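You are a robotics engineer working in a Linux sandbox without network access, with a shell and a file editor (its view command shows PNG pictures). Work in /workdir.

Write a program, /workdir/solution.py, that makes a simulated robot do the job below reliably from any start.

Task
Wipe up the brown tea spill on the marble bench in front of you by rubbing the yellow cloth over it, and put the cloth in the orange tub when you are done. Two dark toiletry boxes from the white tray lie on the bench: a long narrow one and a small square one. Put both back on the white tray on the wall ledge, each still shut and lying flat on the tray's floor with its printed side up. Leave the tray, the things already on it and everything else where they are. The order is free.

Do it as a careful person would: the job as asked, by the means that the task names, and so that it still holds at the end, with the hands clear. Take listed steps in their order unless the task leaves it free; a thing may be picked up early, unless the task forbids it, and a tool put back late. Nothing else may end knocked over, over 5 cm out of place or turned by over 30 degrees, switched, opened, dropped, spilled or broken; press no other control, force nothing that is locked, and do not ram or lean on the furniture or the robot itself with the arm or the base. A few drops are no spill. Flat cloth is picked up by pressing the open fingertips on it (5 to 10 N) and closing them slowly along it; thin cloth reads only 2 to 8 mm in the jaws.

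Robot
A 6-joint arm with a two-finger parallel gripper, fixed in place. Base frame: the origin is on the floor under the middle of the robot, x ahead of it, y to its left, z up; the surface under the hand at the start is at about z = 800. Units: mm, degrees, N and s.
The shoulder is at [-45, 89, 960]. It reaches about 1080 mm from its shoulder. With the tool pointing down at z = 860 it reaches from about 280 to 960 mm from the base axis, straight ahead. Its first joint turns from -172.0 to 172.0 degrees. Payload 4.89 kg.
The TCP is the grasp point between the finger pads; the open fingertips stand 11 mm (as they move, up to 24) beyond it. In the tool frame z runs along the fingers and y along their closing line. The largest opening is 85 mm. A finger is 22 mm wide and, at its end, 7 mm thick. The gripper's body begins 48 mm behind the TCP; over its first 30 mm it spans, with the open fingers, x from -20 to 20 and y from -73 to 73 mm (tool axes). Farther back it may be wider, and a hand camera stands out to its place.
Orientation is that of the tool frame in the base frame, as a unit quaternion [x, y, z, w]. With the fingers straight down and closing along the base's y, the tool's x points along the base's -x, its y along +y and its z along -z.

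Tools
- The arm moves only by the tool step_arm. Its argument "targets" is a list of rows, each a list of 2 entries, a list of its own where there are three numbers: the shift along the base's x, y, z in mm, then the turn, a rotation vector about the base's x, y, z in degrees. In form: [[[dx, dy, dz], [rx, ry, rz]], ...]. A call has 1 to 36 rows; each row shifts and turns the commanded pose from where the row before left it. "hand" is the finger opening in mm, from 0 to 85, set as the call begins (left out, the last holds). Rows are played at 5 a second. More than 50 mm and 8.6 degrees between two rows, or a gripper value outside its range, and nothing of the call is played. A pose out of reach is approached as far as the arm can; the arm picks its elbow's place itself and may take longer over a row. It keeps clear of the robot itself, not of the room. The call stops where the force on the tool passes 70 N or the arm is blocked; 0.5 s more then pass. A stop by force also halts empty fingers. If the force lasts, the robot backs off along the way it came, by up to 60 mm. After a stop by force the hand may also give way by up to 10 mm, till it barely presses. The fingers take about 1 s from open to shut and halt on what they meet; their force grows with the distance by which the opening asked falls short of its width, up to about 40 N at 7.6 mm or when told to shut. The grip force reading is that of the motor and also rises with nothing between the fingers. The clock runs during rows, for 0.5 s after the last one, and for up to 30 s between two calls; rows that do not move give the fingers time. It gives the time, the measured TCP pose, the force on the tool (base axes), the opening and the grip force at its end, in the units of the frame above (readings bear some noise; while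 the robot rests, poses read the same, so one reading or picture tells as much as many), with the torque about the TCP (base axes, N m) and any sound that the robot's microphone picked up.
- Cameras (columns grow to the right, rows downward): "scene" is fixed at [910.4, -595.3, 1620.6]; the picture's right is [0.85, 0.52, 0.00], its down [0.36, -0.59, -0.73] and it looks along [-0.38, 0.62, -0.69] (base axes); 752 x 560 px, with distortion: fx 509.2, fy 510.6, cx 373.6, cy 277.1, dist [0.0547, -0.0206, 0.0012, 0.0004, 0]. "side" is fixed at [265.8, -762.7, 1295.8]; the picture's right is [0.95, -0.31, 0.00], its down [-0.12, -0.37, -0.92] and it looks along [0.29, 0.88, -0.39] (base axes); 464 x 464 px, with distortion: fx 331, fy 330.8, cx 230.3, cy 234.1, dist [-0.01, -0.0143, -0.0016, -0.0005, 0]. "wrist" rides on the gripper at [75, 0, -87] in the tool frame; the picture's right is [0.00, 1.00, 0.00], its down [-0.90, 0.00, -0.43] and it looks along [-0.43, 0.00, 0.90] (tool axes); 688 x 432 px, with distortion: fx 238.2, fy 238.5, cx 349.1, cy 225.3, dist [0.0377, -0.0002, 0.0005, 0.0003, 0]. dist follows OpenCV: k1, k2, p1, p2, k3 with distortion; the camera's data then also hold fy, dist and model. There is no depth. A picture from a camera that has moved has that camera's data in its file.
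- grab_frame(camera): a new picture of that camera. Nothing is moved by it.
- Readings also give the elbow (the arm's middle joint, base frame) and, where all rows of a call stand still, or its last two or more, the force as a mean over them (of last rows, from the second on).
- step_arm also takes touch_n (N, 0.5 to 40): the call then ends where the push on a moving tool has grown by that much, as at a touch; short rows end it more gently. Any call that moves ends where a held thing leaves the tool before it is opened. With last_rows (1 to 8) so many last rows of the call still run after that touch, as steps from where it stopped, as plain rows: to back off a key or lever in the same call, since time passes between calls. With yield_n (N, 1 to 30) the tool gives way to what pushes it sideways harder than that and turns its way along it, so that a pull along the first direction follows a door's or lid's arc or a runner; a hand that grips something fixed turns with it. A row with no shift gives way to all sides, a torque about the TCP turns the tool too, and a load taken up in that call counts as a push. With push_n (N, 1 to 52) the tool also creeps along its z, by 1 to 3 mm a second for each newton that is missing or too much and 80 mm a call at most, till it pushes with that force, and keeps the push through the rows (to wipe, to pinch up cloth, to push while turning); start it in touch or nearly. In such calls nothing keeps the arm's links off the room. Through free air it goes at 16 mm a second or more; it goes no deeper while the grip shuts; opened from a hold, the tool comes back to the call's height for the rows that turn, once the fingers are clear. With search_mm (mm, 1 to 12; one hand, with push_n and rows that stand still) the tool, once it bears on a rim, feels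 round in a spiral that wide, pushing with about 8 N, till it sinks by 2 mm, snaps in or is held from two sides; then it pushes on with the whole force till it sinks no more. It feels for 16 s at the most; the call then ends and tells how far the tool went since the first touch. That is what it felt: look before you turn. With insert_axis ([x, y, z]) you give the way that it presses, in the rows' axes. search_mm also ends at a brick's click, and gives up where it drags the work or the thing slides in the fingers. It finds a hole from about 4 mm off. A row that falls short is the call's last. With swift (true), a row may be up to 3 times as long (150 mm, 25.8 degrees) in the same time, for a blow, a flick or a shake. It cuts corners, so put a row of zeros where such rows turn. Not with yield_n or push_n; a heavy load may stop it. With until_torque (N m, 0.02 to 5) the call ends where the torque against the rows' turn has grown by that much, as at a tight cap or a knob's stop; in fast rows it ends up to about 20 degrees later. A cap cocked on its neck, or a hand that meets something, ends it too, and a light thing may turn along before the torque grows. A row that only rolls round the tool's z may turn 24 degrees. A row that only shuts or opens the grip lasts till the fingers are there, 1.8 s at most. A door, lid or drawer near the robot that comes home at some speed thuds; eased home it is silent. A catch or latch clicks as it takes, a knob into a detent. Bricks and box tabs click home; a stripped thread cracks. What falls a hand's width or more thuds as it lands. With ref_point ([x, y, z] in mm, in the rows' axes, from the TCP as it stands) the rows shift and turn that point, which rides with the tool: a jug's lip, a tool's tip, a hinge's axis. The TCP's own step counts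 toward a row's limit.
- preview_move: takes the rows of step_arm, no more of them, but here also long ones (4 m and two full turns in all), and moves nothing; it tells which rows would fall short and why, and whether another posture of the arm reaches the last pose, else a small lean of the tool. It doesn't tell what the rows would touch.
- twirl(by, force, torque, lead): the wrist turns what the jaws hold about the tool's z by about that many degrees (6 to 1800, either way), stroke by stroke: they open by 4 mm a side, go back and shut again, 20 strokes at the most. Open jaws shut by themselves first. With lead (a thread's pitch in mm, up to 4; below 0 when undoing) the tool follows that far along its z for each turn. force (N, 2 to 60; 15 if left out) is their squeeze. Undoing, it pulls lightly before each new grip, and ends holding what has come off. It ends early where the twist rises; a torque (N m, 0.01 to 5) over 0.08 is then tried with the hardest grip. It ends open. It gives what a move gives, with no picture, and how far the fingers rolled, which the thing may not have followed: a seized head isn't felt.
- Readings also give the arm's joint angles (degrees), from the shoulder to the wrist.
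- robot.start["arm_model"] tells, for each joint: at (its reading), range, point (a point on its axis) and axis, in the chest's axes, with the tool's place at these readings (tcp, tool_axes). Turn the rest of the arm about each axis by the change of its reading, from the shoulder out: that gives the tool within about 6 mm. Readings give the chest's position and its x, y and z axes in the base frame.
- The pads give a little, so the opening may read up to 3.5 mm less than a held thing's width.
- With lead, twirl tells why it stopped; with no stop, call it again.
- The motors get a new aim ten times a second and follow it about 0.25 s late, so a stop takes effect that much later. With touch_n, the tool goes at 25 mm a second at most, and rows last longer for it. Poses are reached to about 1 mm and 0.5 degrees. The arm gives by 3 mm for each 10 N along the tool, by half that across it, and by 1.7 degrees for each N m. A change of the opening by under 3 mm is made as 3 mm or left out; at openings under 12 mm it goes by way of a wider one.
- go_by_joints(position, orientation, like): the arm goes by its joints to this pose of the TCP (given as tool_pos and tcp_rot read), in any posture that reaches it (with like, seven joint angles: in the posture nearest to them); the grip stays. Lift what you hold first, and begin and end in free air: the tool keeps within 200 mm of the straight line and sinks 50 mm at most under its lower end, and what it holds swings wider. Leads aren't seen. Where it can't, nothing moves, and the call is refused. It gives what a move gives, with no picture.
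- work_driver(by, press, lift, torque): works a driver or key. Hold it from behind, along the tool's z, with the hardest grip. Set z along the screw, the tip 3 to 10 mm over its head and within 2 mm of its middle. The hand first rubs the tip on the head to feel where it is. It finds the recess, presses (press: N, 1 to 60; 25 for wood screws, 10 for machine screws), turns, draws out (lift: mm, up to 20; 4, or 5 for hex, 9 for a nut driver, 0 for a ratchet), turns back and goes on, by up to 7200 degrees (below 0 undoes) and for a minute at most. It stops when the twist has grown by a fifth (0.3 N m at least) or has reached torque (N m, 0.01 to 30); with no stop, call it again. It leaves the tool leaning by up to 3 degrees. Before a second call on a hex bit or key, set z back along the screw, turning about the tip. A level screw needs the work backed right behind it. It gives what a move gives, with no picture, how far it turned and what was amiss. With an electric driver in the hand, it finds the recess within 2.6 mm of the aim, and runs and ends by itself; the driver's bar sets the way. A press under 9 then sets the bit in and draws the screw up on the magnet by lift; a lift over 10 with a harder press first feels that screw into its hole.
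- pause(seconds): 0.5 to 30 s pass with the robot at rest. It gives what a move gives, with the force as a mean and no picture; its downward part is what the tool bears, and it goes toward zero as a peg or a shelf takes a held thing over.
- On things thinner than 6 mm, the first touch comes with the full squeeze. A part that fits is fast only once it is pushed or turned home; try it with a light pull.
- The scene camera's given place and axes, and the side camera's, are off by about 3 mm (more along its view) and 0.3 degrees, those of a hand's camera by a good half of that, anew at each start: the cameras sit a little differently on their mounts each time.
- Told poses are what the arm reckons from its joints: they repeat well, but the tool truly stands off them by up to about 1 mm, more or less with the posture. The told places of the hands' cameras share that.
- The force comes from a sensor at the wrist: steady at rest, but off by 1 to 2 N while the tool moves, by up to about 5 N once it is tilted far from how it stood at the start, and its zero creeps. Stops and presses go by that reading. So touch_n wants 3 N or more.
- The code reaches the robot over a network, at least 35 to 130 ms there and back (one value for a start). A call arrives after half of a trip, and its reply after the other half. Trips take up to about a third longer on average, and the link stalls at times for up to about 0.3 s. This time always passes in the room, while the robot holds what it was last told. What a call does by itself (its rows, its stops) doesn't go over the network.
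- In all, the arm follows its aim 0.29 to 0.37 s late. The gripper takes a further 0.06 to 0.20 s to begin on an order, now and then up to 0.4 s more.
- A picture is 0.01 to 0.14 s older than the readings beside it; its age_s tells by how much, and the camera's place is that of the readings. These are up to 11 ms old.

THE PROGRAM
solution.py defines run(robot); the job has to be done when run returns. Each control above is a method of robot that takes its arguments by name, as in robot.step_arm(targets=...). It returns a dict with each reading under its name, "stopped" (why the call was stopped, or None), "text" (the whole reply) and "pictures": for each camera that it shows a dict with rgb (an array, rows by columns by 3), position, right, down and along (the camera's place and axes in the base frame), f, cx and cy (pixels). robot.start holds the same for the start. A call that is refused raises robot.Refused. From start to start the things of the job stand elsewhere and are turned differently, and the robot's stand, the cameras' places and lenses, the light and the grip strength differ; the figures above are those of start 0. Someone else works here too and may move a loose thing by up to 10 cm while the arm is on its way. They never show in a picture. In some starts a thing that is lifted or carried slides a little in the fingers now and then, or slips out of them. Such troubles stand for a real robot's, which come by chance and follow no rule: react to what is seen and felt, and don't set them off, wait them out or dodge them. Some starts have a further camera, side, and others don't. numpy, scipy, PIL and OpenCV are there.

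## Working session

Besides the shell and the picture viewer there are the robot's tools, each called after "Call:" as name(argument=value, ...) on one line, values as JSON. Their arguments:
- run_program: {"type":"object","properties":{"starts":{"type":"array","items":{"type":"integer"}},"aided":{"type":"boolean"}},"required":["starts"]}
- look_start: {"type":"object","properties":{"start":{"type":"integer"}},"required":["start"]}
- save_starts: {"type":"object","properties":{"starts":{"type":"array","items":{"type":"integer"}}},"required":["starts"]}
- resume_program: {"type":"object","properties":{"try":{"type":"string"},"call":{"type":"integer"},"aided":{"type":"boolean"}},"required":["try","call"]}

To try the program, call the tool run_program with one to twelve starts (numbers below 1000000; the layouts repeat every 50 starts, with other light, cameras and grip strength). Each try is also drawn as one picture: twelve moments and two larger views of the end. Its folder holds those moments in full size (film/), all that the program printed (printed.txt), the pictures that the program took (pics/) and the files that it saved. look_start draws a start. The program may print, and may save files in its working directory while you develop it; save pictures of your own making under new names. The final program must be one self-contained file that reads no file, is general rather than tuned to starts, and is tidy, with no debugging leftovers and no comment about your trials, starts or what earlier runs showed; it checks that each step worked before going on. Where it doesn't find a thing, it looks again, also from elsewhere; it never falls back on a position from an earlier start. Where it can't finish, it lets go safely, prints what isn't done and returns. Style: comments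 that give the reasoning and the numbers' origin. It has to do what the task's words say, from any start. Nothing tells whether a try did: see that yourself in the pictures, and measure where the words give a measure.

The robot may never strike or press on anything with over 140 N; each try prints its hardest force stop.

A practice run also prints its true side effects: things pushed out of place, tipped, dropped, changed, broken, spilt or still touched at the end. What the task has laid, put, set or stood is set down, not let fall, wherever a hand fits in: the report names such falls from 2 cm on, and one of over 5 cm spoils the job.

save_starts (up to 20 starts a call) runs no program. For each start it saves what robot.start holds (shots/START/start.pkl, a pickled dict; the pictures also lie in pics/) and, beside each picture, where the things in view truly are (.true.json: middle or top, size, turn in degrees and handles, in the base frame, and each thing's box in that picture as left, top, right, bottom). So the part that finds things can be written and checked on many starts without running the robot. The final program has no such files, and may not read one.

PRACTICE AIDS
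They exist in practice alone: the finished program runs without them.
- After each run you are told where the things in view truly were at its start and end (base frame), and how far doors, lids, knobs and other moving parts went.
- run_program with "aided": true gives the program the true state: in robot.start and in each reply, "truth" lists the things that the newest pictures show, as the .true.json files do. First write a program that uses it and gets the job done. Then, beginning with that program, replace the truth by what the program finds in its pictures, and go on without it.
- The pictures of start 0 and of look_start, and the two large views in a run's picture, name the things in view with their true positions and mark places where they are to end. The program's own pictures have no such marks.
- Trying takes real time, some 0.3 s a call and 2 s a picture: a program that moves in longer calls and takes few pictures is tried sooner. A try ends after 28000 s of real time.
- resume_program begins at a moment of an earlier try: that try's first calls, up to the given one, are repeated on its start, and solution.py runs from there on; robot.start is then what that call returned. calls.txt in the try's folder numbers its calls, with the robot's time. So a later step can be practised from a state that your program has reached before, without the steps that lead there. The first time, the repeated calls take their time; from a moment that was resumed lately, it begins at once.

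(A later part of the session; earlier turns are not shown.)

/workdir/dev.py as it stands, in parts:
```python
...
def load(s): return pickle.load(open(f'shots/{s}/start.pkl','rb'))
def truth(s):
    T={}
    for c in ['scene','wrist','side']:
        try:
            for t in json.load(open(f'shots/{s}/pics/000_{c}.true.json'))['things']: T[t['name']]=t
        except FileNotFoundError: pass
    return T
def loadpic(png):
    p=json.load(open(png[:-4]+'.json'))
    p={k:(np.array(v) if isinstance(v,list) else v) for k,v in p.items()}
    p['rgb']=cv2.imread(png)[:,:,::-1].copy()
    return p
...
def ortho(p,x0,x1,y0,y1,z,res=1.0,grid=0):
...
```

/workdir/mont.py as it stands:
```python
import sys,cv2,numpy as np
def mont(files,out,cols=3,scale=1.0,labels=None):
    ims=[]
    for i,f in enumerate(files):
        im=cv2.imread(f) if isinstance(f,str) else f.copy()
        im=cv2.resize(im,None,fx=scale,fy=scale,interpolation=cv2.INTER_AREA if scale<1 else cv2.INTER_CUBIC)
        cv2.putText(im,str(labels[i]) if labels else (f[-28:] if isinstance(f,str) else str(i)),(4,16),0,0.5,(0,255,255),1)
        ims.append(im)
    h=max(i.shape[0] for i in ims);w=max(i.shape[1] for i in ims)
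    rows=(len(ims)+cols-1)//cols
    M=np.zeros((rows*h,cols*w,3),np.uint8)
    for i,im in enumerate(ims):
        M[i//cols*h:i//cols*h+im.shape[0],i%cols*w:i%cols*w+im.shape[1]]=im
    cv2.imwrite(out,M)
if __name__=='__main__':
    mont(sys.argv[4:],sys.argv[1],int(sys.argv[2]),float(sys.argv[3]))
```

View /workdir/v/a.png

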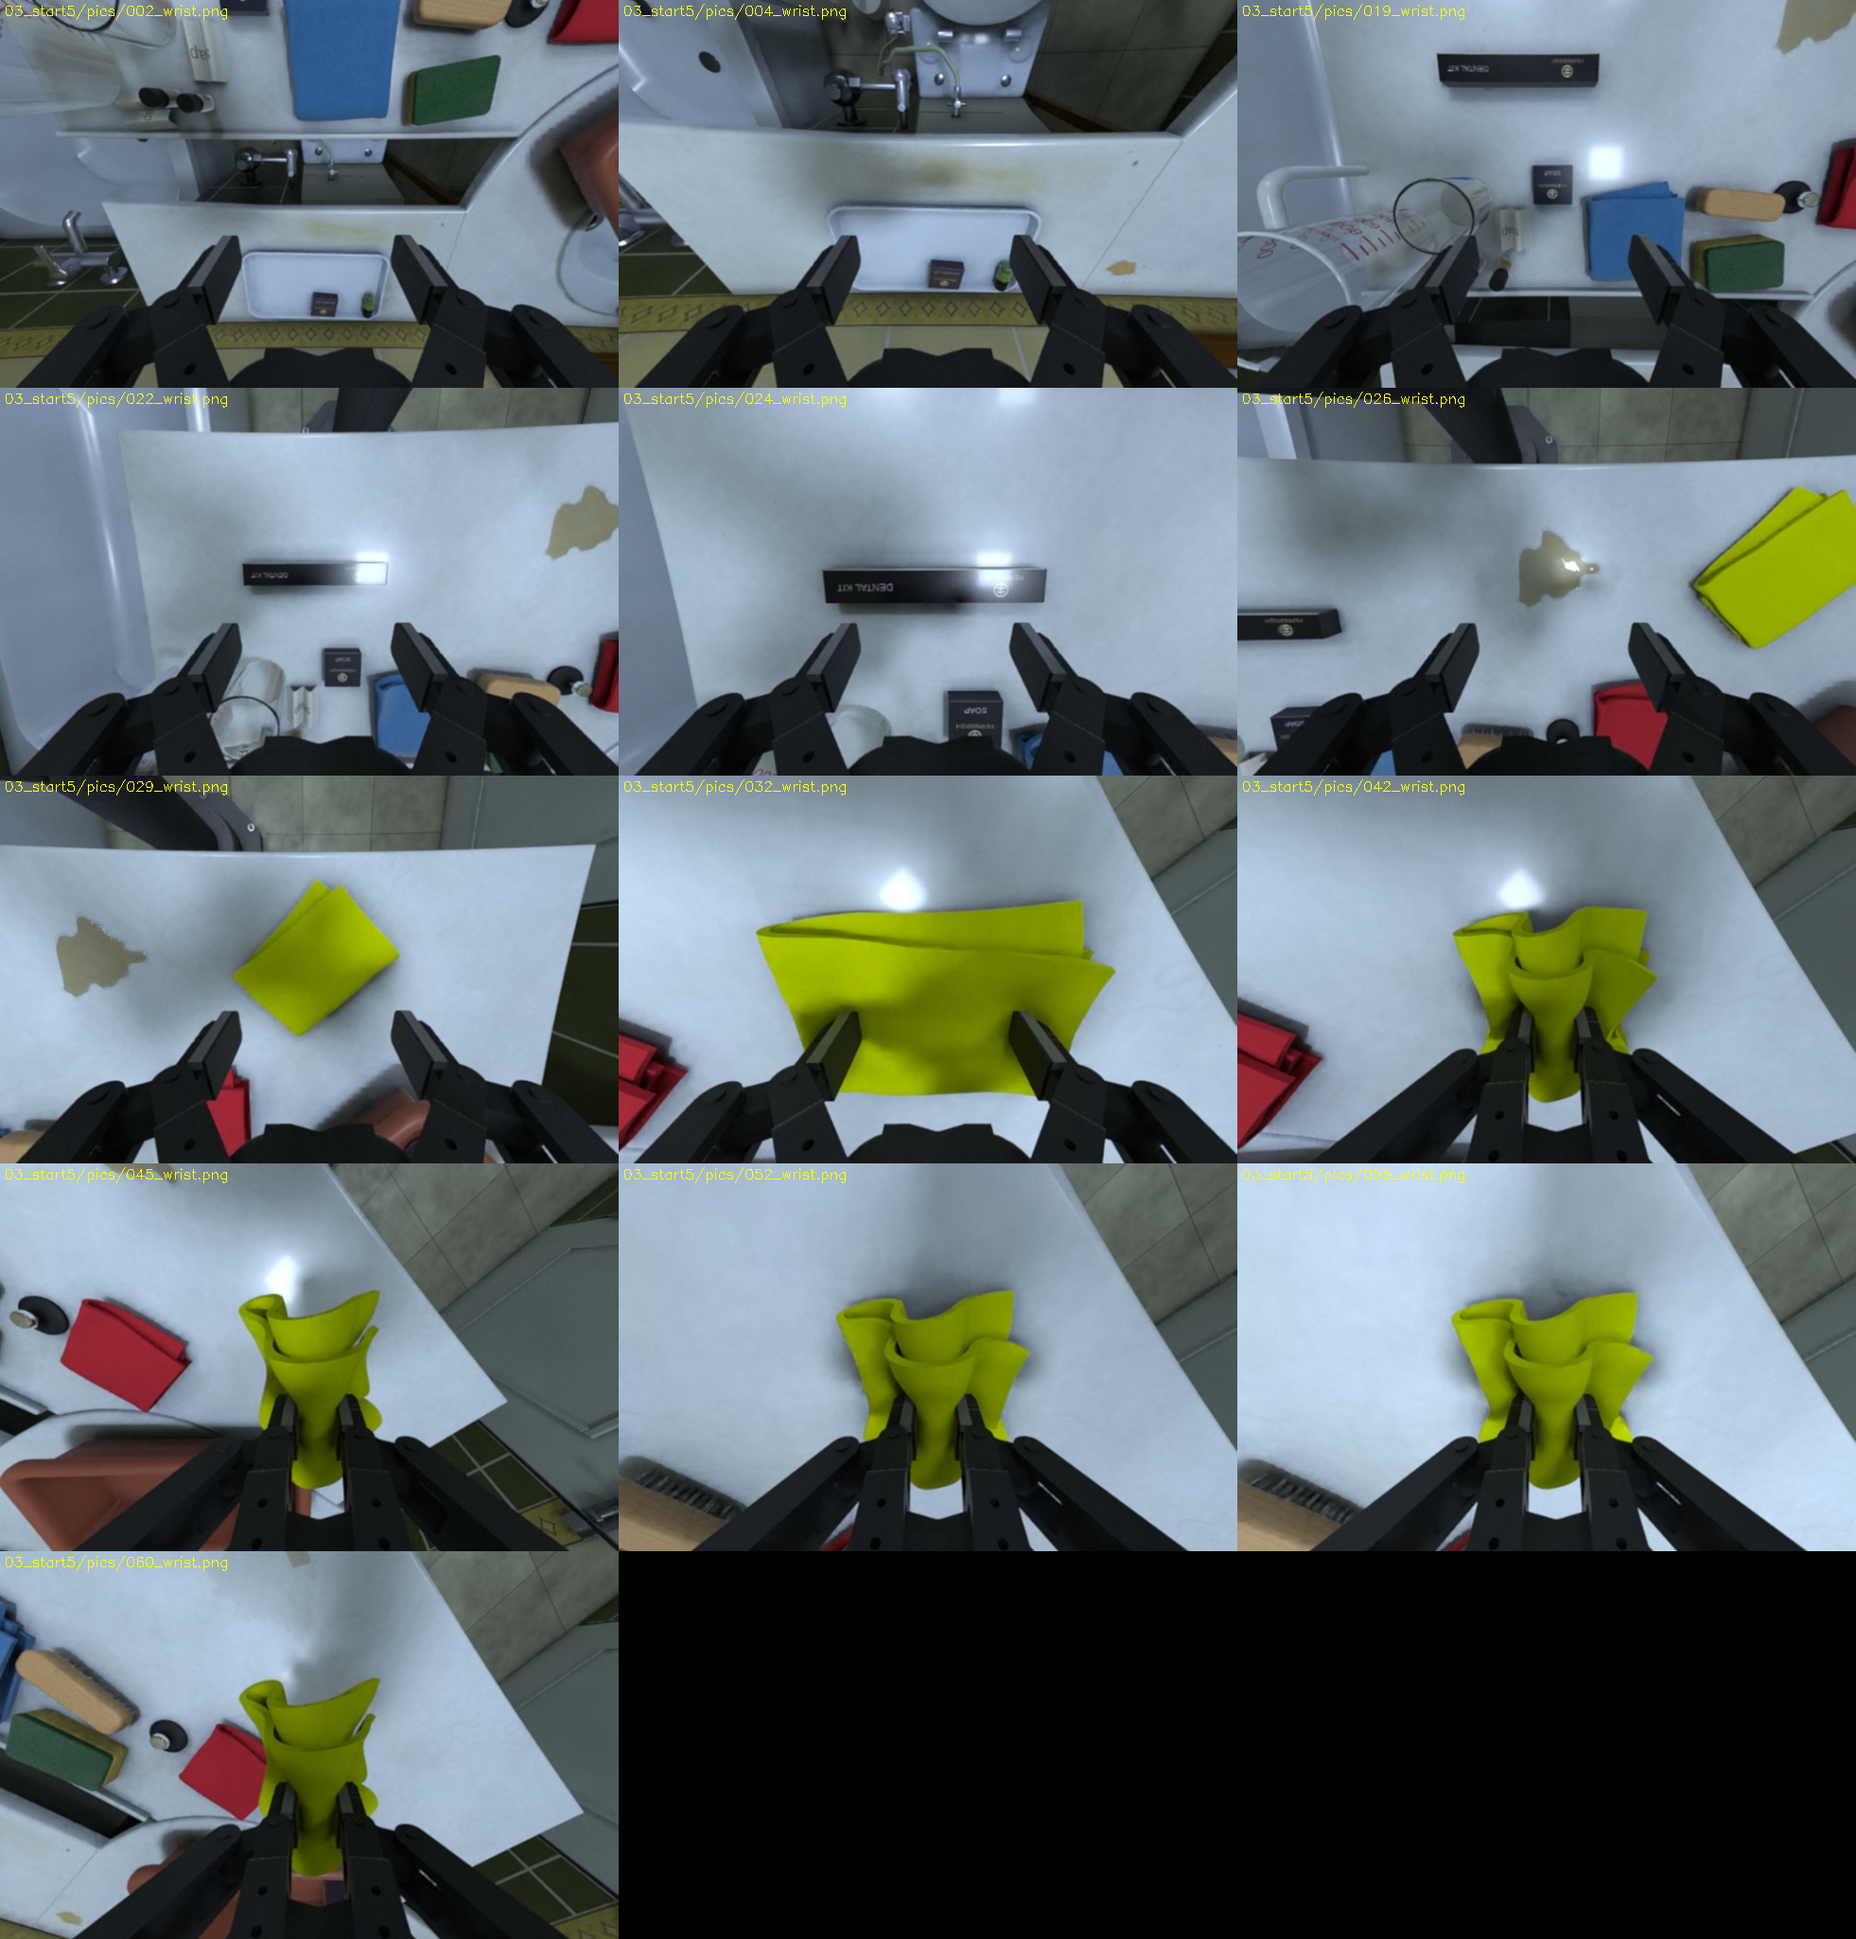

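```bash
cd /workdir; R=runs/003_start5; grep -E "^[0-9]+ [0-9]+ \{'stopped" $R/printed.txt | sed "s/'truth'.*//" | cut -c1-330; grep -E "touch_n|push_n" $R/printed.txt | cut -c1-150; python3 - <<'E'
from dev import *
from mont import mont
R='runs/003_start5/pics/'
ims=[ortho(loadpic(R+f),250,500,80,330,800,0.6) for f in ('000_scene.png','029_wrist.png','060_wrist.png','061_scene.png')]
ims+=[ortho(loadpic(R+f),870,1200,-195,135,803,0.8) for f in ('000_scene.png','000_side.png','002_wrist.png','004_wrist.png')]
mont(ims,'v/a.png',4)
E
```

```text
940 0 {'stopped': None, 'text': 'every row is in reach', 'every row is in reach': '', 
960 0 {'stopped': None, 'text': 'every row is in reach', 'every row is in reach': '', 
980 0 {'stopped': None, 'text': 'every row is in reach', 'every row is in reach': '', 
1000 10 {'stopped': None, 'text': 'every row is in reach', 'every row is in reach': '', 
1020 20 {'stopped': None, 'text': 'every row is in reach', 'every row is in reach': '', 
1040 20 {'stopped': None, 'text': 'every row is in reach', 'every row is in reach': '', 
1050 30 {'stopped': None, 'text': 'every row is in reach', 'every row is in reach': '', 
1070 30 {'stopped': None, 'text': 'every row is in reach', 'every row is in reach': '', 
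1090 30 {'stopped': None, 'text': 'every row is in reach', 'every row is in reach': '', 
1090 35 {'stopped': None, 'text': 'every row is in reach', 'every row is in reach': '', 
1110 40 {'stopped': None, 'text': 'every row is in reach', 'every row is in reach': '', 
2 {'touch_n': 5} -> 21.7 [375.6, 452.1, 823.9] [0.4, -0.1, 2.7] [0.05, 0.05, -0.01] 85.5 0.4 stopped in row 2: the force on the tool changed by as muc
4 {'push_n': 7} -> 23.4 [375.8, 452.1, 822.3] [-0.7, -1.2, 6.4] [0.07, 0.05, -0.01] 86.0 0.8 None []
2 {'push_n': 7, 'hand': 70} -> 25.8 [375.9, 452.9, 827.9] [1.2, 0.4, 7.9] [0.08, 0.0, 0.0] 68.5 3.2 None []
2 {'push_n': 7, 'hand': 55} -> 27.5 [376.1, 453.1, 831.4] [1.6, 0.2, 8.3] [0.07, 0.04, -0.02] 53.2 2.5 None []
2 {'push_n': 7, 'hand': 40} -> 30.0 [376.2, 452.2, 833.7] [1.2, -0.3, 7.3] [0.06, 0.14, -0.01] 40.5 0.8 None []
2 {'push_n': 7, 'hand': 25} -> 31.9 [376.0, 452.4, 834.9] [0.3, 0.5, 7.4] [0.05, 0.1, -0.01] 26.0 4.9 None []
2 {'push_n': 7, 'hand': 10} -> 33.7 [376.0, 452.1, 835.6] [-0.3, -0.1, 7.8] [-0.01, 0.12, 0.0] 19.2 26.0 None []
2 {'push_n': 7, 'hand': 0} -> 34.9 [376.0, 452.1, 835.6] [-0.1, 0.1, 7.9] [-0.04, 0.15, 0.0] 19.2 25.7 None []
2 {'touch_n': 6} -> 43.9 [375.3, 201.8, 840.9] [-0.2, -0.5, 2.7] [0.1, 0.09, 0.0] 18.8 24.3 stopped in row 2: the force on the tool changed by as much
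20 {'push_n': 8} -> 48.8 [375.8, 200.6, 837.9] [0.4, -3.9, 8.3] [0.07, 0.08, 0.0] 18.8 24.4 None []
```

View /workdir/v/a.png

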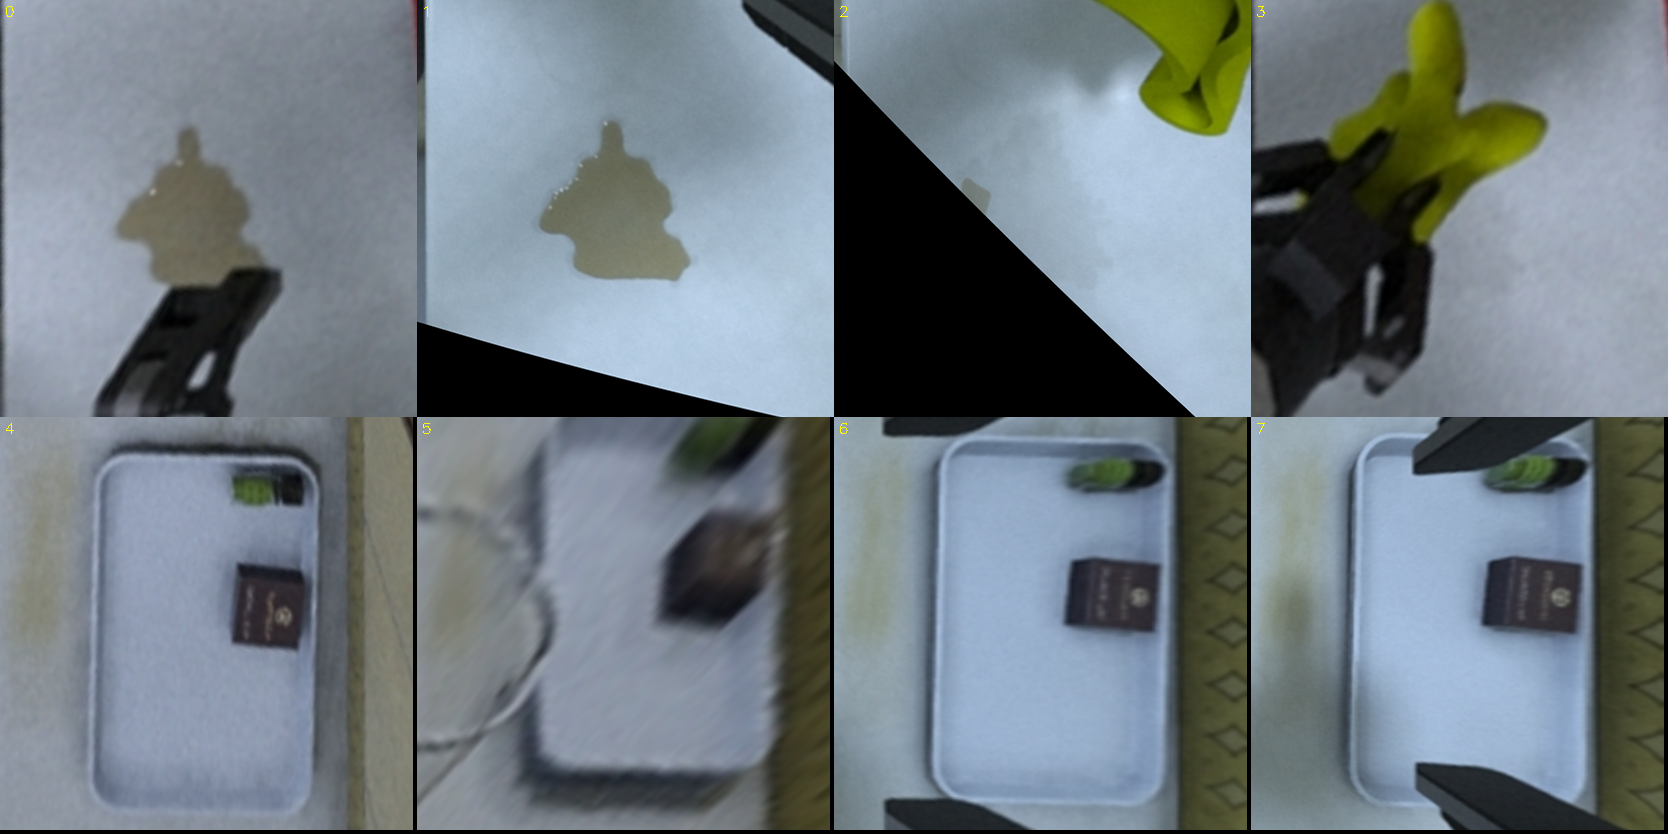

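```bash
cd /workdir; mkdir -p src; cat > src/10_head.py <<'E'
"""Wipe up the tea, put the cloth in the tub, and lay both boxes on the tray.

Units are mm, degrees and N, in the robot's base frame. Only the sizes of the things are
known beforehand; every place is found in pictures and looked at again before it is used.
"""
import itertools
from dataclasses import dataclass

import cv2
import numpy as np
from scipy import ndimage, optimize
from scipy.spatial.transform import Rotation

BENCH_Z = 800.0                          # given height of the bench; the ledge is level with it
LONG_BOX = np.array([190., 30., 20.])    # outer sizes of the things
SQUARE_BOX = np.array([52.5, 52.5, 16.])
TRAY = np.array([284., 178., 16.])
TUB = np.array([380., 205., 78.])
TRAY_FLOOR = np.array([256., 150.])      # the flat part, inside the sloping rim
TRAY_FLOOR_Z = BENCH_Z + 3               # the tray's sheet is about 3 mm thick
UP = np.array([0., 0., 1.])


class Trouble(Exception):
    """A step did not work; the message says which."""


# ------------------------------------------------------------------------------ geometry

def turn(axis, degrees):
    return Rotation.from_euler(axis, degrees, degrees=True).as_matrix()


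def attitude(heading=0., lean=0., roll=0.):
    """Tool axes. With all zero the fingers point down and the camera is on the robot's side.

    Lean swings the fingers out towards the heading, about their closing line, so a box that
    is gripped with some lean and set down with the same lean lies level.
    """
    return turn('z', heading) @ turn('x', roll) @ turn('y', 180 - lean)


def wrap(angle, period=360.):
    return (angle + period / 2) % period - period / 2


def at_height(xy, z):
    xy = np.asarray(xy, float)[..., :2]
    return np.concatenate([xy, np.broadcast_to(z, xy.shape[:-1])[..., None]], -1)


def spin(xy, degrees):
    """Plane points turned about the origin; the angles broadcast against the points."""
    c, s = np.cos(np.radians(degrees)), np.sin(np.radians(degrees))
    xy = np.asarray(xy, float)
    return np.stack([c * xy[..., 0] - s * xy[..., 1], s * xy[..., 0] + c * xy[..., 1]], -1)


def outside(xy, size, corner=0.):
    """Signed distance of points from a centred rectangle with rounded corners."""
    over = np.abs(xy) - (np.asarray(size[:2]) / 2 - corner)
    return np.linalg.norm(np.maximum(over, 0), axis=-1) + np.minimum(over.max(-1), 0) - corner


def outline(size, spacing):
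    """Points round a centred rectangle, with its corners."""
    corners = np.array([[1, 1], [-1, 1], [-1, -1], [1, -1]]) * np.asarray(size[:2]) / 2
    return np.concatenate([
        np.linspace(a, b, int(np.ceil(np.linalg.norm(b - a) / spacing)), endpoint=False)
        for a, b in zip(corners, np.roll(corners, -1, 0))])


@dataclass
class Place:
    """Middle and turn of a thing, seen from above."""
    xy: np.ndarray
    yaw: float

    def to_base(self, own):
        return spin(own, self.yaw) + self.xy

    def to_own(self, points):
        return spin(np.asarray(points)[..., :2] - self.xy, -self.yaw)


E
cat > src/30_arm.py <<'E'
# ------------------------------------------------------------------------------- the arm

def tip_length(opening):
    """How far the fingertips stand beyond the TCP: they swing from 11 mm (open) to 24 (shut)."""
    return float(np.interp(opening, [19, 40, 53, 68, 85], [24, 22.3, 20, 16.5, 11]))


def hand_points(opening):
    """Points on the outside of the hand, in the tool frame (given sizes, and its pictures)."""
    half, tip = opening / 2, tip_length(opening)
    levels = [((-11, 0, 11), (half + 7,), tip),             # fingertips
              ((-11, 11), (half + 8,), tip - 18),
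              ((-14, 14), (half + 22,), tip - 38),          # last finger links
              ((-20, 20), (64 + opening / 9,), -50),        # knuckles
              ((-20, 20), (64 + opening / 9,), -78),
              ((-55,), (0, 45), -85),                       # block opposite the camera
              ((65, 90), (0, 45), -80),                     # camera
              ((102,), (0, 45), -108),
              ((-38, 38), (0, 38), -140)]                   # flange
    return np.unique([(x, side * y, z) for xs, ys, z in levels
                      for x in xs for y in ys for side in (-1, 1)], axis=0)


class Arm:
    """Moves the robot, keeps its newest readings and knows its reach."""

    def __init__(self, robot):
        self.robot = robot
        self._note(robot.start)
        model = robot.start['arm_model']
        chest = np.array(robot.start['chest position'])
        point, axis = np.array(model['point']), np.array(model['axis'])

        def link(a, b):
            return np.linalg.norm(np.cross(point[b] - point[a], axis[1]))

        self.shoulder = chest + point[0]
        self.upper_arm, self.forearm = link(1, 3), link(3, 4)
        self.side_step = (point[5] - point[0]) @ axis[1]
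        self.wrist_step = (point[5] - point[6]) @ axis[5]
        self.hand_length = (np.array(model['tcp']) - point[5]) @ axis[6]

    def _note(self, reply):
        self.pos = np.array(reply['tool_pos'], float)
        self.axes = Rotation.from_quat(reply['tcp_rot']).as_matrix()
        self.opening = reply['width']
        self.force = np.array(reply['contact_force'], float)
        self.stopped = reply['stopped']

    def posture(self, pos, axes):
        """Elbow bend, last joint's angle and the places of elbow and wrist, for many poses.

        Three of the joints are parallel, so this has a closed form. Bend 0 is out of reach.
        """
        along = axes[..., 2]
        knuckle = pos - self.hand_length * along
        out = knuckle - self.shoulder
        radius = np.maximum(np.hypot(out[..., 0], out[..., 1]), self.side_step)
        swing = np.arctan2(out[..., 1], out[..., 0]) - np.arcsin(self.side_step / radius)
        side = np.stack([-np.sin(swing), np.cos(swing), 0 * swing], -1)
        back = np.cross(side, along)
        back /= np.linalg.norm(back, axis=-1, keepdims=True)
        corner = knuckle + self.wrist_step * back
        wrist = corner - self.side_step * side
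        span = np.linalg.norm(wrist - self.shoulder, axis=-1, keepdims=True)
        line = (wrist - self.shoulder) / span
        a, b = self.upper_arm, self.forearm
        bend = np.arccos(np.clip((span[..., 0] ** 2 - a * a - b * b) / (2 * a * b), -1, 1))
        foot = (span ** 2 + a * a - b * b) / (2 * span)
        rise = np.sqrt(np.maximum(a * a - foot ** 2, 0))
        elbow = self.shoulder + foot * line + rise * np.cross(line, side)
        twist = np.arctan2(-(back * axes[..., 1]).sum(-1), (back * axes[..., 0]).sum(-1))
        return np.degrees(bend), np.degrees(twist), np.stack([elbow, wrist, corner, knuckle], -2)

    def play(self, rows, **options):
        """Plays rows of (shift, turn), 36 to a call. False if they were cut short."""
        for first in range(0, len(rows), 36):
            targets = [[[float(v) for v in part] for part in row] for row in rows[first:first + 36]]
            self._note(self.robot.step_arm(targets=targets, **options))
            if self.stopped:
                return False
        return True

    def stay(self, rows, **options):
        return self.play([(np.zeros(3), np.zeros(3))] * rows, **options)

    def angles(self, axes=None):
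        """Heading, lean and roll, as attitude() takes them."""
        axes = self.axes if axes is None else axes
        heading, roll, pitch = Rotation.from_matrix(axes @ turn('y', 180)).as_euler('ZXY', True)
        return np.array([heading, -pitch, roll])

    def bearing(self, pos):
        """The first joint's angle with the tool pointing down at pos."""
        x, y = np.asarray(pos)[:2] - self.shoulder[:2]
        return np.degrees(np.arctan2(y, x) - np.arcsin(min(1, self.side_step / np.hypot(x, y))))

    def move(self, pos, axes=None, step=40., **options):
        """Goes along a straight line. False if the move was cut short.

        The heading is counted from the arm's own bearing, so that the hand turns the way
        round that the last joint's range allows.
        """
        start, end = self.angles(), self.angles(axes)
        for angles, where in ((start, self.pos), (end, pos)):
            angles[0] = self.bearing(where) + wrap(angles[0] - self.bearing(where))
        shift = np.asarray(pos, float) - self.pos
        count = int(np.ceil(max(np.linalg.norm(shift) / step,
                                np.linalg.norm(end - start) / 7, 1)))   # a row allows 8.6 degrees
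        way = Rotation.from_matrix([attitude(*a) for a in np.linspace(start, end, count + 1)])
        turns = (way[1:] * way[:-1].inv()).as_rotvec(degrees=True)
        return self.play([(shift / count, t) for t in turns], **options)

    def go(self, pos, axes=None, **options):
        """A move through free air, which has to arrive."""
        if not self.move(pos, axes, **options) or np.linalg.norm(self.pos - pos) > 10:
            raise Trouble(f'a move did not arrive ({self.stopped})')

    def look(self, camera='wrist'):
        picture = self.robot.grab_frame(camera=camera)['pictures'][camera]
        return View(picture, self if camera == 'wrist' else None)


E
cat > src/40_plan.py <<'E'
# ------------------------------------------------------------------------------ planning

RELEASE_GAP = 10.      # the jaws open this much wider than a box to let it go
TIP_GAP = 3.           # fingertips stay this far above what a box lies on: pose error and a margin


@dataclass
class Laying:
    """Where a box is to lie (own x along the hand's heading), and how the hand holds it there."""
    place: Place
    lean: float
    roll: float


def grip_offset(size, lean):
    """The middle of a properly gripped box, in the tool frame."""
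    tip_height = TIP_GAP + 11 * np.sin(np.radians(abs(lean)))      # a finger is 22 mm wide
    return tip_length(size[1]) * UP + attitude(0, lean).T @ UP * (size[2] / 2 - tip_height)


def shortfall(room, wanted):
    """Cost of having less room than wanted: 0 at wanted, 1 at half of it, steep towards none."""
    return np.maximum(wanted / np.maximum(room, 1e-3) - 1, 0) ** 2


def layings(arm, size, tray, room):
    """Every way to lay a box on the tray: rows of cost, own x, y, turn, lean, roll, best first.

    room(points) is the distance from the things on the tray, in the tray's own frame.
    """
    spots = np.array(list(itertools.product(
        np.arange(-102, 103, 6.), np.arange(-56, 57, 4.), np.arange(-180, 180, 7.5))))
    spots = spots[np.abs(wrap(spots[:, 2] + tray.yaw - arm.bearing(tray.xy))) <= 125]
    edge = spin(outline(size, 14)[None], spots[:, 2:]) + spots[:, None, :2]
    gap = np.minimum(room(edge), -outside(edge, TRAY_FLOOR, 15)).min(1)
    spots, gap = spots[gap > 3], gap[gap > 3]
    if not len(spots):
        return np.zeros((0, 6))
    middle = at_height(tray.to_base(spots[:, :2]), TRAY_FLOOR_Z + size[2] / 2)
    heading = turn('z', spots[:, 2:] + tray.yaw)
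    wall = tray.to_base(outline(TRAY - 20, 300))[:, 0].max() + 10     # no nearer than the tray's end
    hand = hand_points(size[1] + RELEASE_GAP)
    best = np.column_stack([np.full(len(spots), np.inf), spots, np.zeros((len(spots), 2))])
    # Leaning lengthens the reach; past 30 degrees the camera would come too low. Rolling does
    # so too, but sets the box down on one edge first, so it costs more.
    for lean, roll in itertools.product((0, 10, 20, 30), (0, -7, 7, -14, 14)):
        axes = heading @ attitude(0, lean, roll)
        pos = middle - axes @ grip_offset(size, lean)
        bend, _, _ = arm.posture(pos + 40 * UP, axes)
        ok = np.flatnonzero(bend > 18)
        points = pos[ok, None] + hand @ axes[ok].transpose(0, 2, 1)
        own, height = tray.to_own(points), points[..., 2] - BENCH_Z
        free = np.minimum.reduce([np.maximum(room(own), height - 30),   # toiletries are lower
                                  np.maximum(4 - outside(own, TRAY_FLOOR, 15), height - TRAY[2]),
                                  wall - points[..., 0]]).min(1)
        cost = (shortfall(gap[ok], 16) + shortfall(free, 12) + shortfall(bend[ok] - 18, 16)
                + (lean / 30) ** 2 + abs(roll) / 7)
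        better = cost < best[ok, 0]
        best[ok[better], 0] = cost[better]
        best[ok[better], 4:] = lean, roll
    best = best[best[:, 0] < 40]
    return best[np.argsort(best[:, 0], kind='stable')]


def plan_laying(arm, size, tray, room, next_size=None):
    """The best laying of a box that also leaves a good one for the next box."""
    options = layings(arm, size, tray, room)
    if not len(options):
        raise Trouble('no free place on the tray is within reach')
    if next_size is not None:
        later = layings(arm, next_size, tray, room)
        if len(later):
            options, later = options[:400], later[::len(later) // 1500 + 1]
            reach = next_size[1] / 2 + RELEASE_GAP / 2 + 7                # a fingertip is 7 thick
            shape = np.vstack([outline(next_size, 27), outline((22, 2 * reach), 100)])
            taken = spin(shape[None], later[:, 3:4]) + later[:, None, 1:3]
            for option in options:
                gap = outside(Place(option[1:3], option[3]).to_own(taken), size).min(1)
                option[0] += min(100, (later[:, 0] + shortfall(gap, 18)).min())
    _, x, y, angle, lean, roll = options[options[:, 0].argmin()]
    return Laying(Place(np.array([x, y]), angle), lean, roll)


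E
cat src/10_head.py src/30_arm.py src/40_plan.py > lib.py
cat > tplan.py <<'E'
from lib import *
import dev,time
from mont import mont
class R: pass
def room(p): return np.minimum(outside(p-[-21,49],(56,56)),outside(p-[-114,48],(24,58)))
ims=[]
cases=[(s,dev.truth(s)['amenity tray']) for s in range(12)]
cases=[(s,Place(np.array(t['centre'][:2]),t['yaw'])) for s,t in cases]+[(0,Place(np.array([x,y]),a)) for x,y,a in((1040,0,90),(1040,-150,85),(1040,170,100),(1020,-150,70),(1020,170,110),(1000,-150,180))]
for s,tray in cases:
    r=R();r.start=dev.load(s);arm=Arm(r)
    if s==4: print(arm.posture(arm.pos,arm.axes),r.start['joint angles'],r.start['elbow'],arm.angles())
    t0=time.time()
    a=plan_laying(arm,LONG_BOX,tray,room,SQUARE_BOX)
    b=plan_laying(arm,SQUARE_BOX,tray,lambda p:np.minimum(room(p),outside(a.place.to_own(p),LONG_BOX+4)))
    im=np.full((330,330,3),255,np.uint8)
    def poly(P,c): cv2.polylines(im,[np.int32((P-tray.xy)*[1,-1]+165)],True,c)
    poly(tray.to_base(outline(TRAY_FLOOR,300)),(0,0,0));poly(tray.to_base(outline((56,56),300)+[-21,49]),(0,0,0));poly(tray.to_base(outline((24,58),300)+[-114,48]),(0,0,0))
    o=[]
    for l,sz in((a,LONG_BOX),(b,SQUARE_BOX)):
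        poly(tray.to_base(l.place.to_base(outline(sz,300))),(255,0,0));poly(tray.to_base(l.place.to_base(outline((22,sz[1]+24),300))),(0,0,255))
        ax=attitude(l.place.yaw+tray.yaw,l.lean,l.roll);pos=at_height(tray.to_base(l.place.xy),803+sz[2]/2)-ax@grip_offset(sz,l.lean)
        be,tw,J=arm.posture(pos,ax);o.append(f"h{wrap(l.place.yaw+tray.yaw):.0f} l{l.lean:.0f} r{l.roll:.0f} bend{be:.0f} ez{J[0,2]:.0f} wz{J[1,2]:.0f}")
    print(s,tray.xy,tray.yaw,o,round(time.time()-t0,1))
    ims.append(im)
mont(ims,'v/a.png',6,0.7)
E
python3 tplan.py
```

```text
0 [936.  13.] 0.0 ['h-8 l0 r0 bend45 ez1171 wz1071', 'h-8 l10 r0 bend36 ez1133 wz1049'] 3.4
1 [903.  95.] 73.0 ['h66 l0 r0 bend40 ez1157 wz1071', 'h-24 l0 r0 bend47 ez1177 wz1068'] 3.8
2 [962. 122.] -89.0 ['h-96 l0 r0 bend37 ez1144 wz1071', 'h-6 l10 r0 bend37 ez1134 wz1049'] 3.3
3 [973. 135.] -93.0 ['h87 l0 r0 bend36 ez1141 wz1071', 'h-3 l10 r0 bend34 ez1124 wz1049'] 3.0
(np.float64(96.51155484377155), np.float64(-53.06335067852077), array([[  19.25817226,   54.08336237, 1379.75232272],
       [ 253.9022394 , -259.31959296, 1398.00793289],
       [ 361.18857199, -178.9945641 , 1398.00793289],
       [ 421.10048394, -259.01606429, 1398.16785606]])) [-53.2, -9.2, 0.0, 96.4, 87.3, 90.0, -53.2] [25.0, 57.9, 1379.9] [-1.14591635e-01  1.14591559e-04 -1.14591406e-01]
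4 [ 962. -136.] 60.0 ['h45 l20 r0 bend35 ez1125 wz1045', 'h-38 l10 r0 bend39 ez1144 wz1050'] 2.7
5 [1033.  -29.] -92.0 ['h88 l0 r-14 bend38 ez1135 wz1039', 'h-10 l30 r0 bend37 ez1103 wz989'] 2.0
6 [954.  26.] -3.0 ['h-10 l0 r0 bend36 ez1142 wz1071', 'h-3 l20 r0 bend36 ez1117 wz1022'] 2.8
7 [961.  16.] 68.0 ['h60 l20 r0 bend37 ez1135 wz1049', 'h-30 l10 r0 bend43 ez1156 wz1051'] 2.8
8 [965.  16.] 101.0 ['h-79 l10 r7 bend34 ez1125 wz1051', 'h11 l0 r0 bend44 ez1167 wz1068'] 3.0
9 [905. 108.] -84.0 ['h-92 l0 r0 bend57 ez1211 wz1071', 'h-2 l0 r0 bend39 ez1152 wz1068'] 4.0
10 [992. -30.] 59.0 ['h44 l20 r0 bend32 ez1114 wz1041', 'h-31 l20 r0 bend43 ez1144 wz1025'] 2.3
11 [995. 171.] -173.0 ['h7 l10 r0 bend32 ez1119 wz1052', 'h97 l0 r0 bend37 ez1145 wz1068'] 2.8
0 [1040    0] 90 ['h-60 l30 r14 bend33 ez1090 wz988', 'h30 l30 r0 bend30 ez1088 wz1003'] 1.2
0 [1040 -150] 85 ['h-58 l30 r7 bend30 ez1084 wz996', 'h-12 l30 r0 bend28 ez1074 wz989'] 1.1
0 [1040  170] 100 ['h-42 l30 r14 bend35 ez1095 wz985', 'h2 l30 r0 bend29 ez1077 wz989'] 1.0
0 [1020 -150] 70 ['h-72 l20 r14 bend30 ez1095 wz1014', 'h25 l30 r0 bend38 ez1115 wz1005'] 1.3
0 [1020  170] 110 ['h-40 l30 r7 bend37 ez1108 wz996', 'h50 l30 r0 bend30 ez1087 wz1003'] 1.3
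0 [1000 -150] 180 ['h0 l10 r0 bend35 ez1129 wz1052', 'h90 l0 r0 bend36 ez1142 wz1068'] 2.8
```

View /workdir/v/a.png

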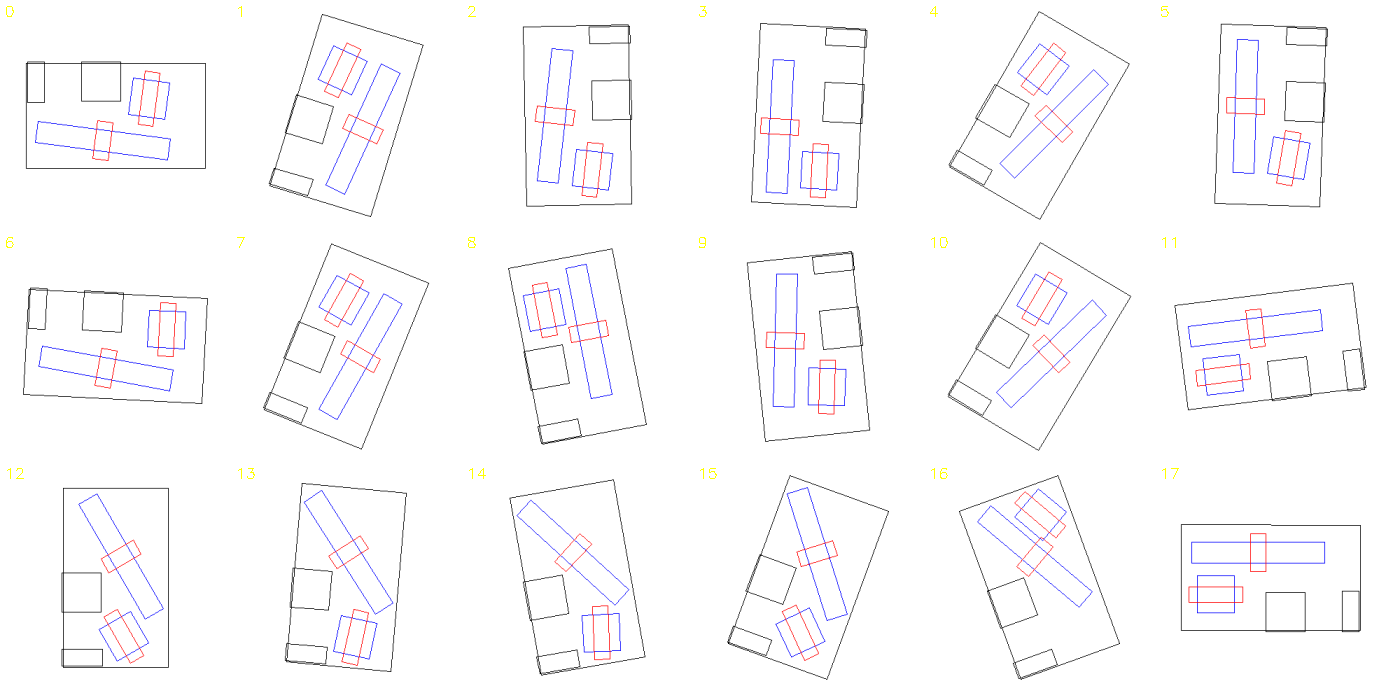

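```bash
cd /workdir; cat > aided_main.py <<'E'
class View:
    def __init__(s,p,arm): s.p=p
class Spy:
    def __init__(s,robot):
        s.r=robot;s.start=robot.start;s.Refused=robot.Refused;s.T={};s.up(robot.start)
    def up(s,r):
        for t in r.get('truth',[]):
            o=s.T.get(t['name'])
            if o and 'flap' not in t['name'] and t['name']!=getattr(s,'held',None) and np.linalg.norm(np.subtract(o['centre'],t['centre']))>4: print('   MOVED',t['name'],o['centre'],t['centre'],t.get('yaw'),t.get('tilt'))
            s.T[t['name']]=t
        return r
    def step_arm(s,**k):
        r=s.r.step_arm(**k);n=len(k.pop('targets'))
        open('log.txt','a').write(f"{n} {k} -> {r['t']} {r['tool_pos']} {r['contact_force']} {r['width']} {r['finger_force']} {r['stopped']} {r.get('sound')}\n")
        if r['stopped'] and 'as was asked' not in r['stopped']: print('STOP',r['text'])
        return s.up(r)
    def grab_frame(s,**k):
        open('log.txt','a').write(f"look {k}\n")
        return s.up(s.r.grab_frame(**k))
def room0(p): return np.minimum(outside(p-[-21,49],(56,56)),outside(p-[-114,48],(24,58)))
def run(robot):
    robot=Spy(robot);arm=Arm(robot);T=robot.T
    def place(n): return Place(np.array(T[n]['centre'][:2]),T[n].get('yaw',0))
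    arm.go(at_height(arm.pos,max(arm.pos[2],1120)))
    for y in (-200,120,440): arm.go([440,y,1120],attitude(0,-5));arm.look()
    cl=place('microfibre cloth').xy;sp=cl+[-5,-250]
    def spill_look():
        arm.go(at_height(sp+[110,0],1020),attitude(0,0));arm.look()
    spill_look()
    arm.go(at_height(cl+[20,0],1000),attitude(0,-10));arm.look()
    cl=place('microfibre cloth').xy
    arm.go(at_height(cl,880),attitude(45,0));arm.look()
    cl=place('microfibre cloth').xy
    arm.go(at_height(cl,845),attitude(45,0));robot.held='microfibre cloth'
    try:
        arm.move(at_height(cl,805),touch_n=5);arm.stay(3,push_n=7)
        for h in (65,45,25,0): arm.stay(2,push_n=7,hand=h)
        arm.go(at_height(cl,950),step=25)
        for k in range(3):
            arm.go(at_height(sp,950),attitude(0,0));arm.go(at_height(sp,865),step=20);arm.move(at_height(sp,815),touch_n=5);arm.stay(2,push_n=10)
            pts=[np.zeros(2)]
            for i,x in enumerate(np.linspace(-45,45,5)): pts+=[np.array([x,60*(-1)**i]),np.array([x,-60*(-1)**i])]
            rows=[]
            for a,b in zip(pts,pts[1:]):
                d=(b-a)[::(-1)**k];n=int(np.ceil(np.linalg.norm(d)/15));rows+=[(at_height(d/n,0),np.zeros(3))]*n
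            arm.play(rows,push_n=10);arm.go(at_height(arm.pos,950),step=25);spill_look()
        tub=place('cleaning tub');d=tub.to_base([50,0])
        arm.go(at_height(d,1020),attitude(tub.yaw+90,0));arm.look();arm.go(at_height(d,890),step=25);arm.move(at_height(d,825),touch_n=3)
        arm.stay(5,hand=70);arm.go(at_height(d,1020),step=25);arm.look()
    except Trouble as e: print('TROUBLE',e);arm.look('scene');arm.stay(3,hand=85);arm.go(at_height(arm.pos,1050));arm.look()
    print('cloth',T['microfibre cloth']['centre'])
    room=room0
    for name,size,nxt in (('dental kit box',LONG_BOX,SQUARE_BOX),('soap box',SQUARE_BOX,None)):
      try:
        tray=place('amenity tray')
        for dx,dy in ((-100,70),(-130,-70)): arm.go(at_height(tray.xy+[dx,dy],1010),attitude(0,15),hand=85);arm.look()
        lay=plan_laying(arm,size,tray,room,nxt);print(lay)
        box=place(name)
        for dx,dy,l in ((110,110,-10),(110,-110,-10),(-50,0,0)): arm.go(at_height(box.xy+[dx,dy],1000),attitude(0,l));arm.look()
        box=place(name)
        ax=attitude(box.yaw if nxt is not None else box.yaw+90*(lay.lean>15),lay.lean);off=grip_offset(size,lay.lean)
        pos=at_height(box.xy,800+size[2]/2)-ax@off
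        arm.go(at_height(pos,1000),ax,hand=size[1]+22);arm.go(pos+50*UP);arm.look()
        box=place(name);ax=attitude(box.yaw if nxt is not None else box.yaw+90*(lay.lean>15),lay.lean);pos=at_height(box.xy,800+size[2]/2)-ax@off
        arm.go(pos+25*UP,ax);robot.held=name;arm.move(pos,ax,touch_n=5);arm.stay(4,hand=size[1]-8)
        arm.go(pos+60*UP,step=20);arm.look()
        def inhand(): print(name,'in hand',np.round(arm.axes.T@(T[name]['centre']-arm.pos)-off,1),T[name]['tilt'],round(wrap(T[name]['yaw']-arm.angles()[0],90),1),arm.opening)
        inhand();arm.go(at_height(pos,1000))
        tray=place('amenity tray');ax=attitude(lay.place.yaw+tray.yaw,lay.lean,lay.roll);pos=at_height(tray.to_base(lay.place.xy),803+size[2]/2)-ax@off
        arm.go(at_height(pos-[130,0,0],1000),ax);arm.go(pos+50*UP,ax,step=25);arm.look();inhand()
        arm.go(pos+15*UP,ax,step=15);arm.move(pos-8*UP,ax,step=2.5,touch_n=3);print('touch at',round(arm.pos[2]-pos[2],1),arm.force)
        arm.stay(3,hand=size[1]+RELEASE_GAP);arm.go(arm.pos+40*UP,step=15);arm.go(at_height(pos-[130,0,0],1000));arm.look()
        print(name,'laid',np.round(T[name]['centre']-at_height(tray.to_base(lay.place.xy),803+size[2]/2),1),T[name]['tilt'],round(wrap(T[name]['yaw']-lay.place.yaw-tray.yaw,90),1))
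        room=lambda p,a=lay:np.minimum(room0(p),outside(a.place.to_own(p),LONG_BOX+4))
      except Trouble as e: print('TROUBLE',e);arm.look('scene');arm.stay(3,hand=85);arm.move(at_height(arm.pos,1050));arm.look();print(T[name])
    for dx,dy in ((-100,70),(-130,-70)): arm.go(at_height(tray.xy+[dx,dy],1010),attitude(0,15),hand=85);arm.look()
E
cat lib.py aided_main.py > solution.py
```

```text
(no output)
```

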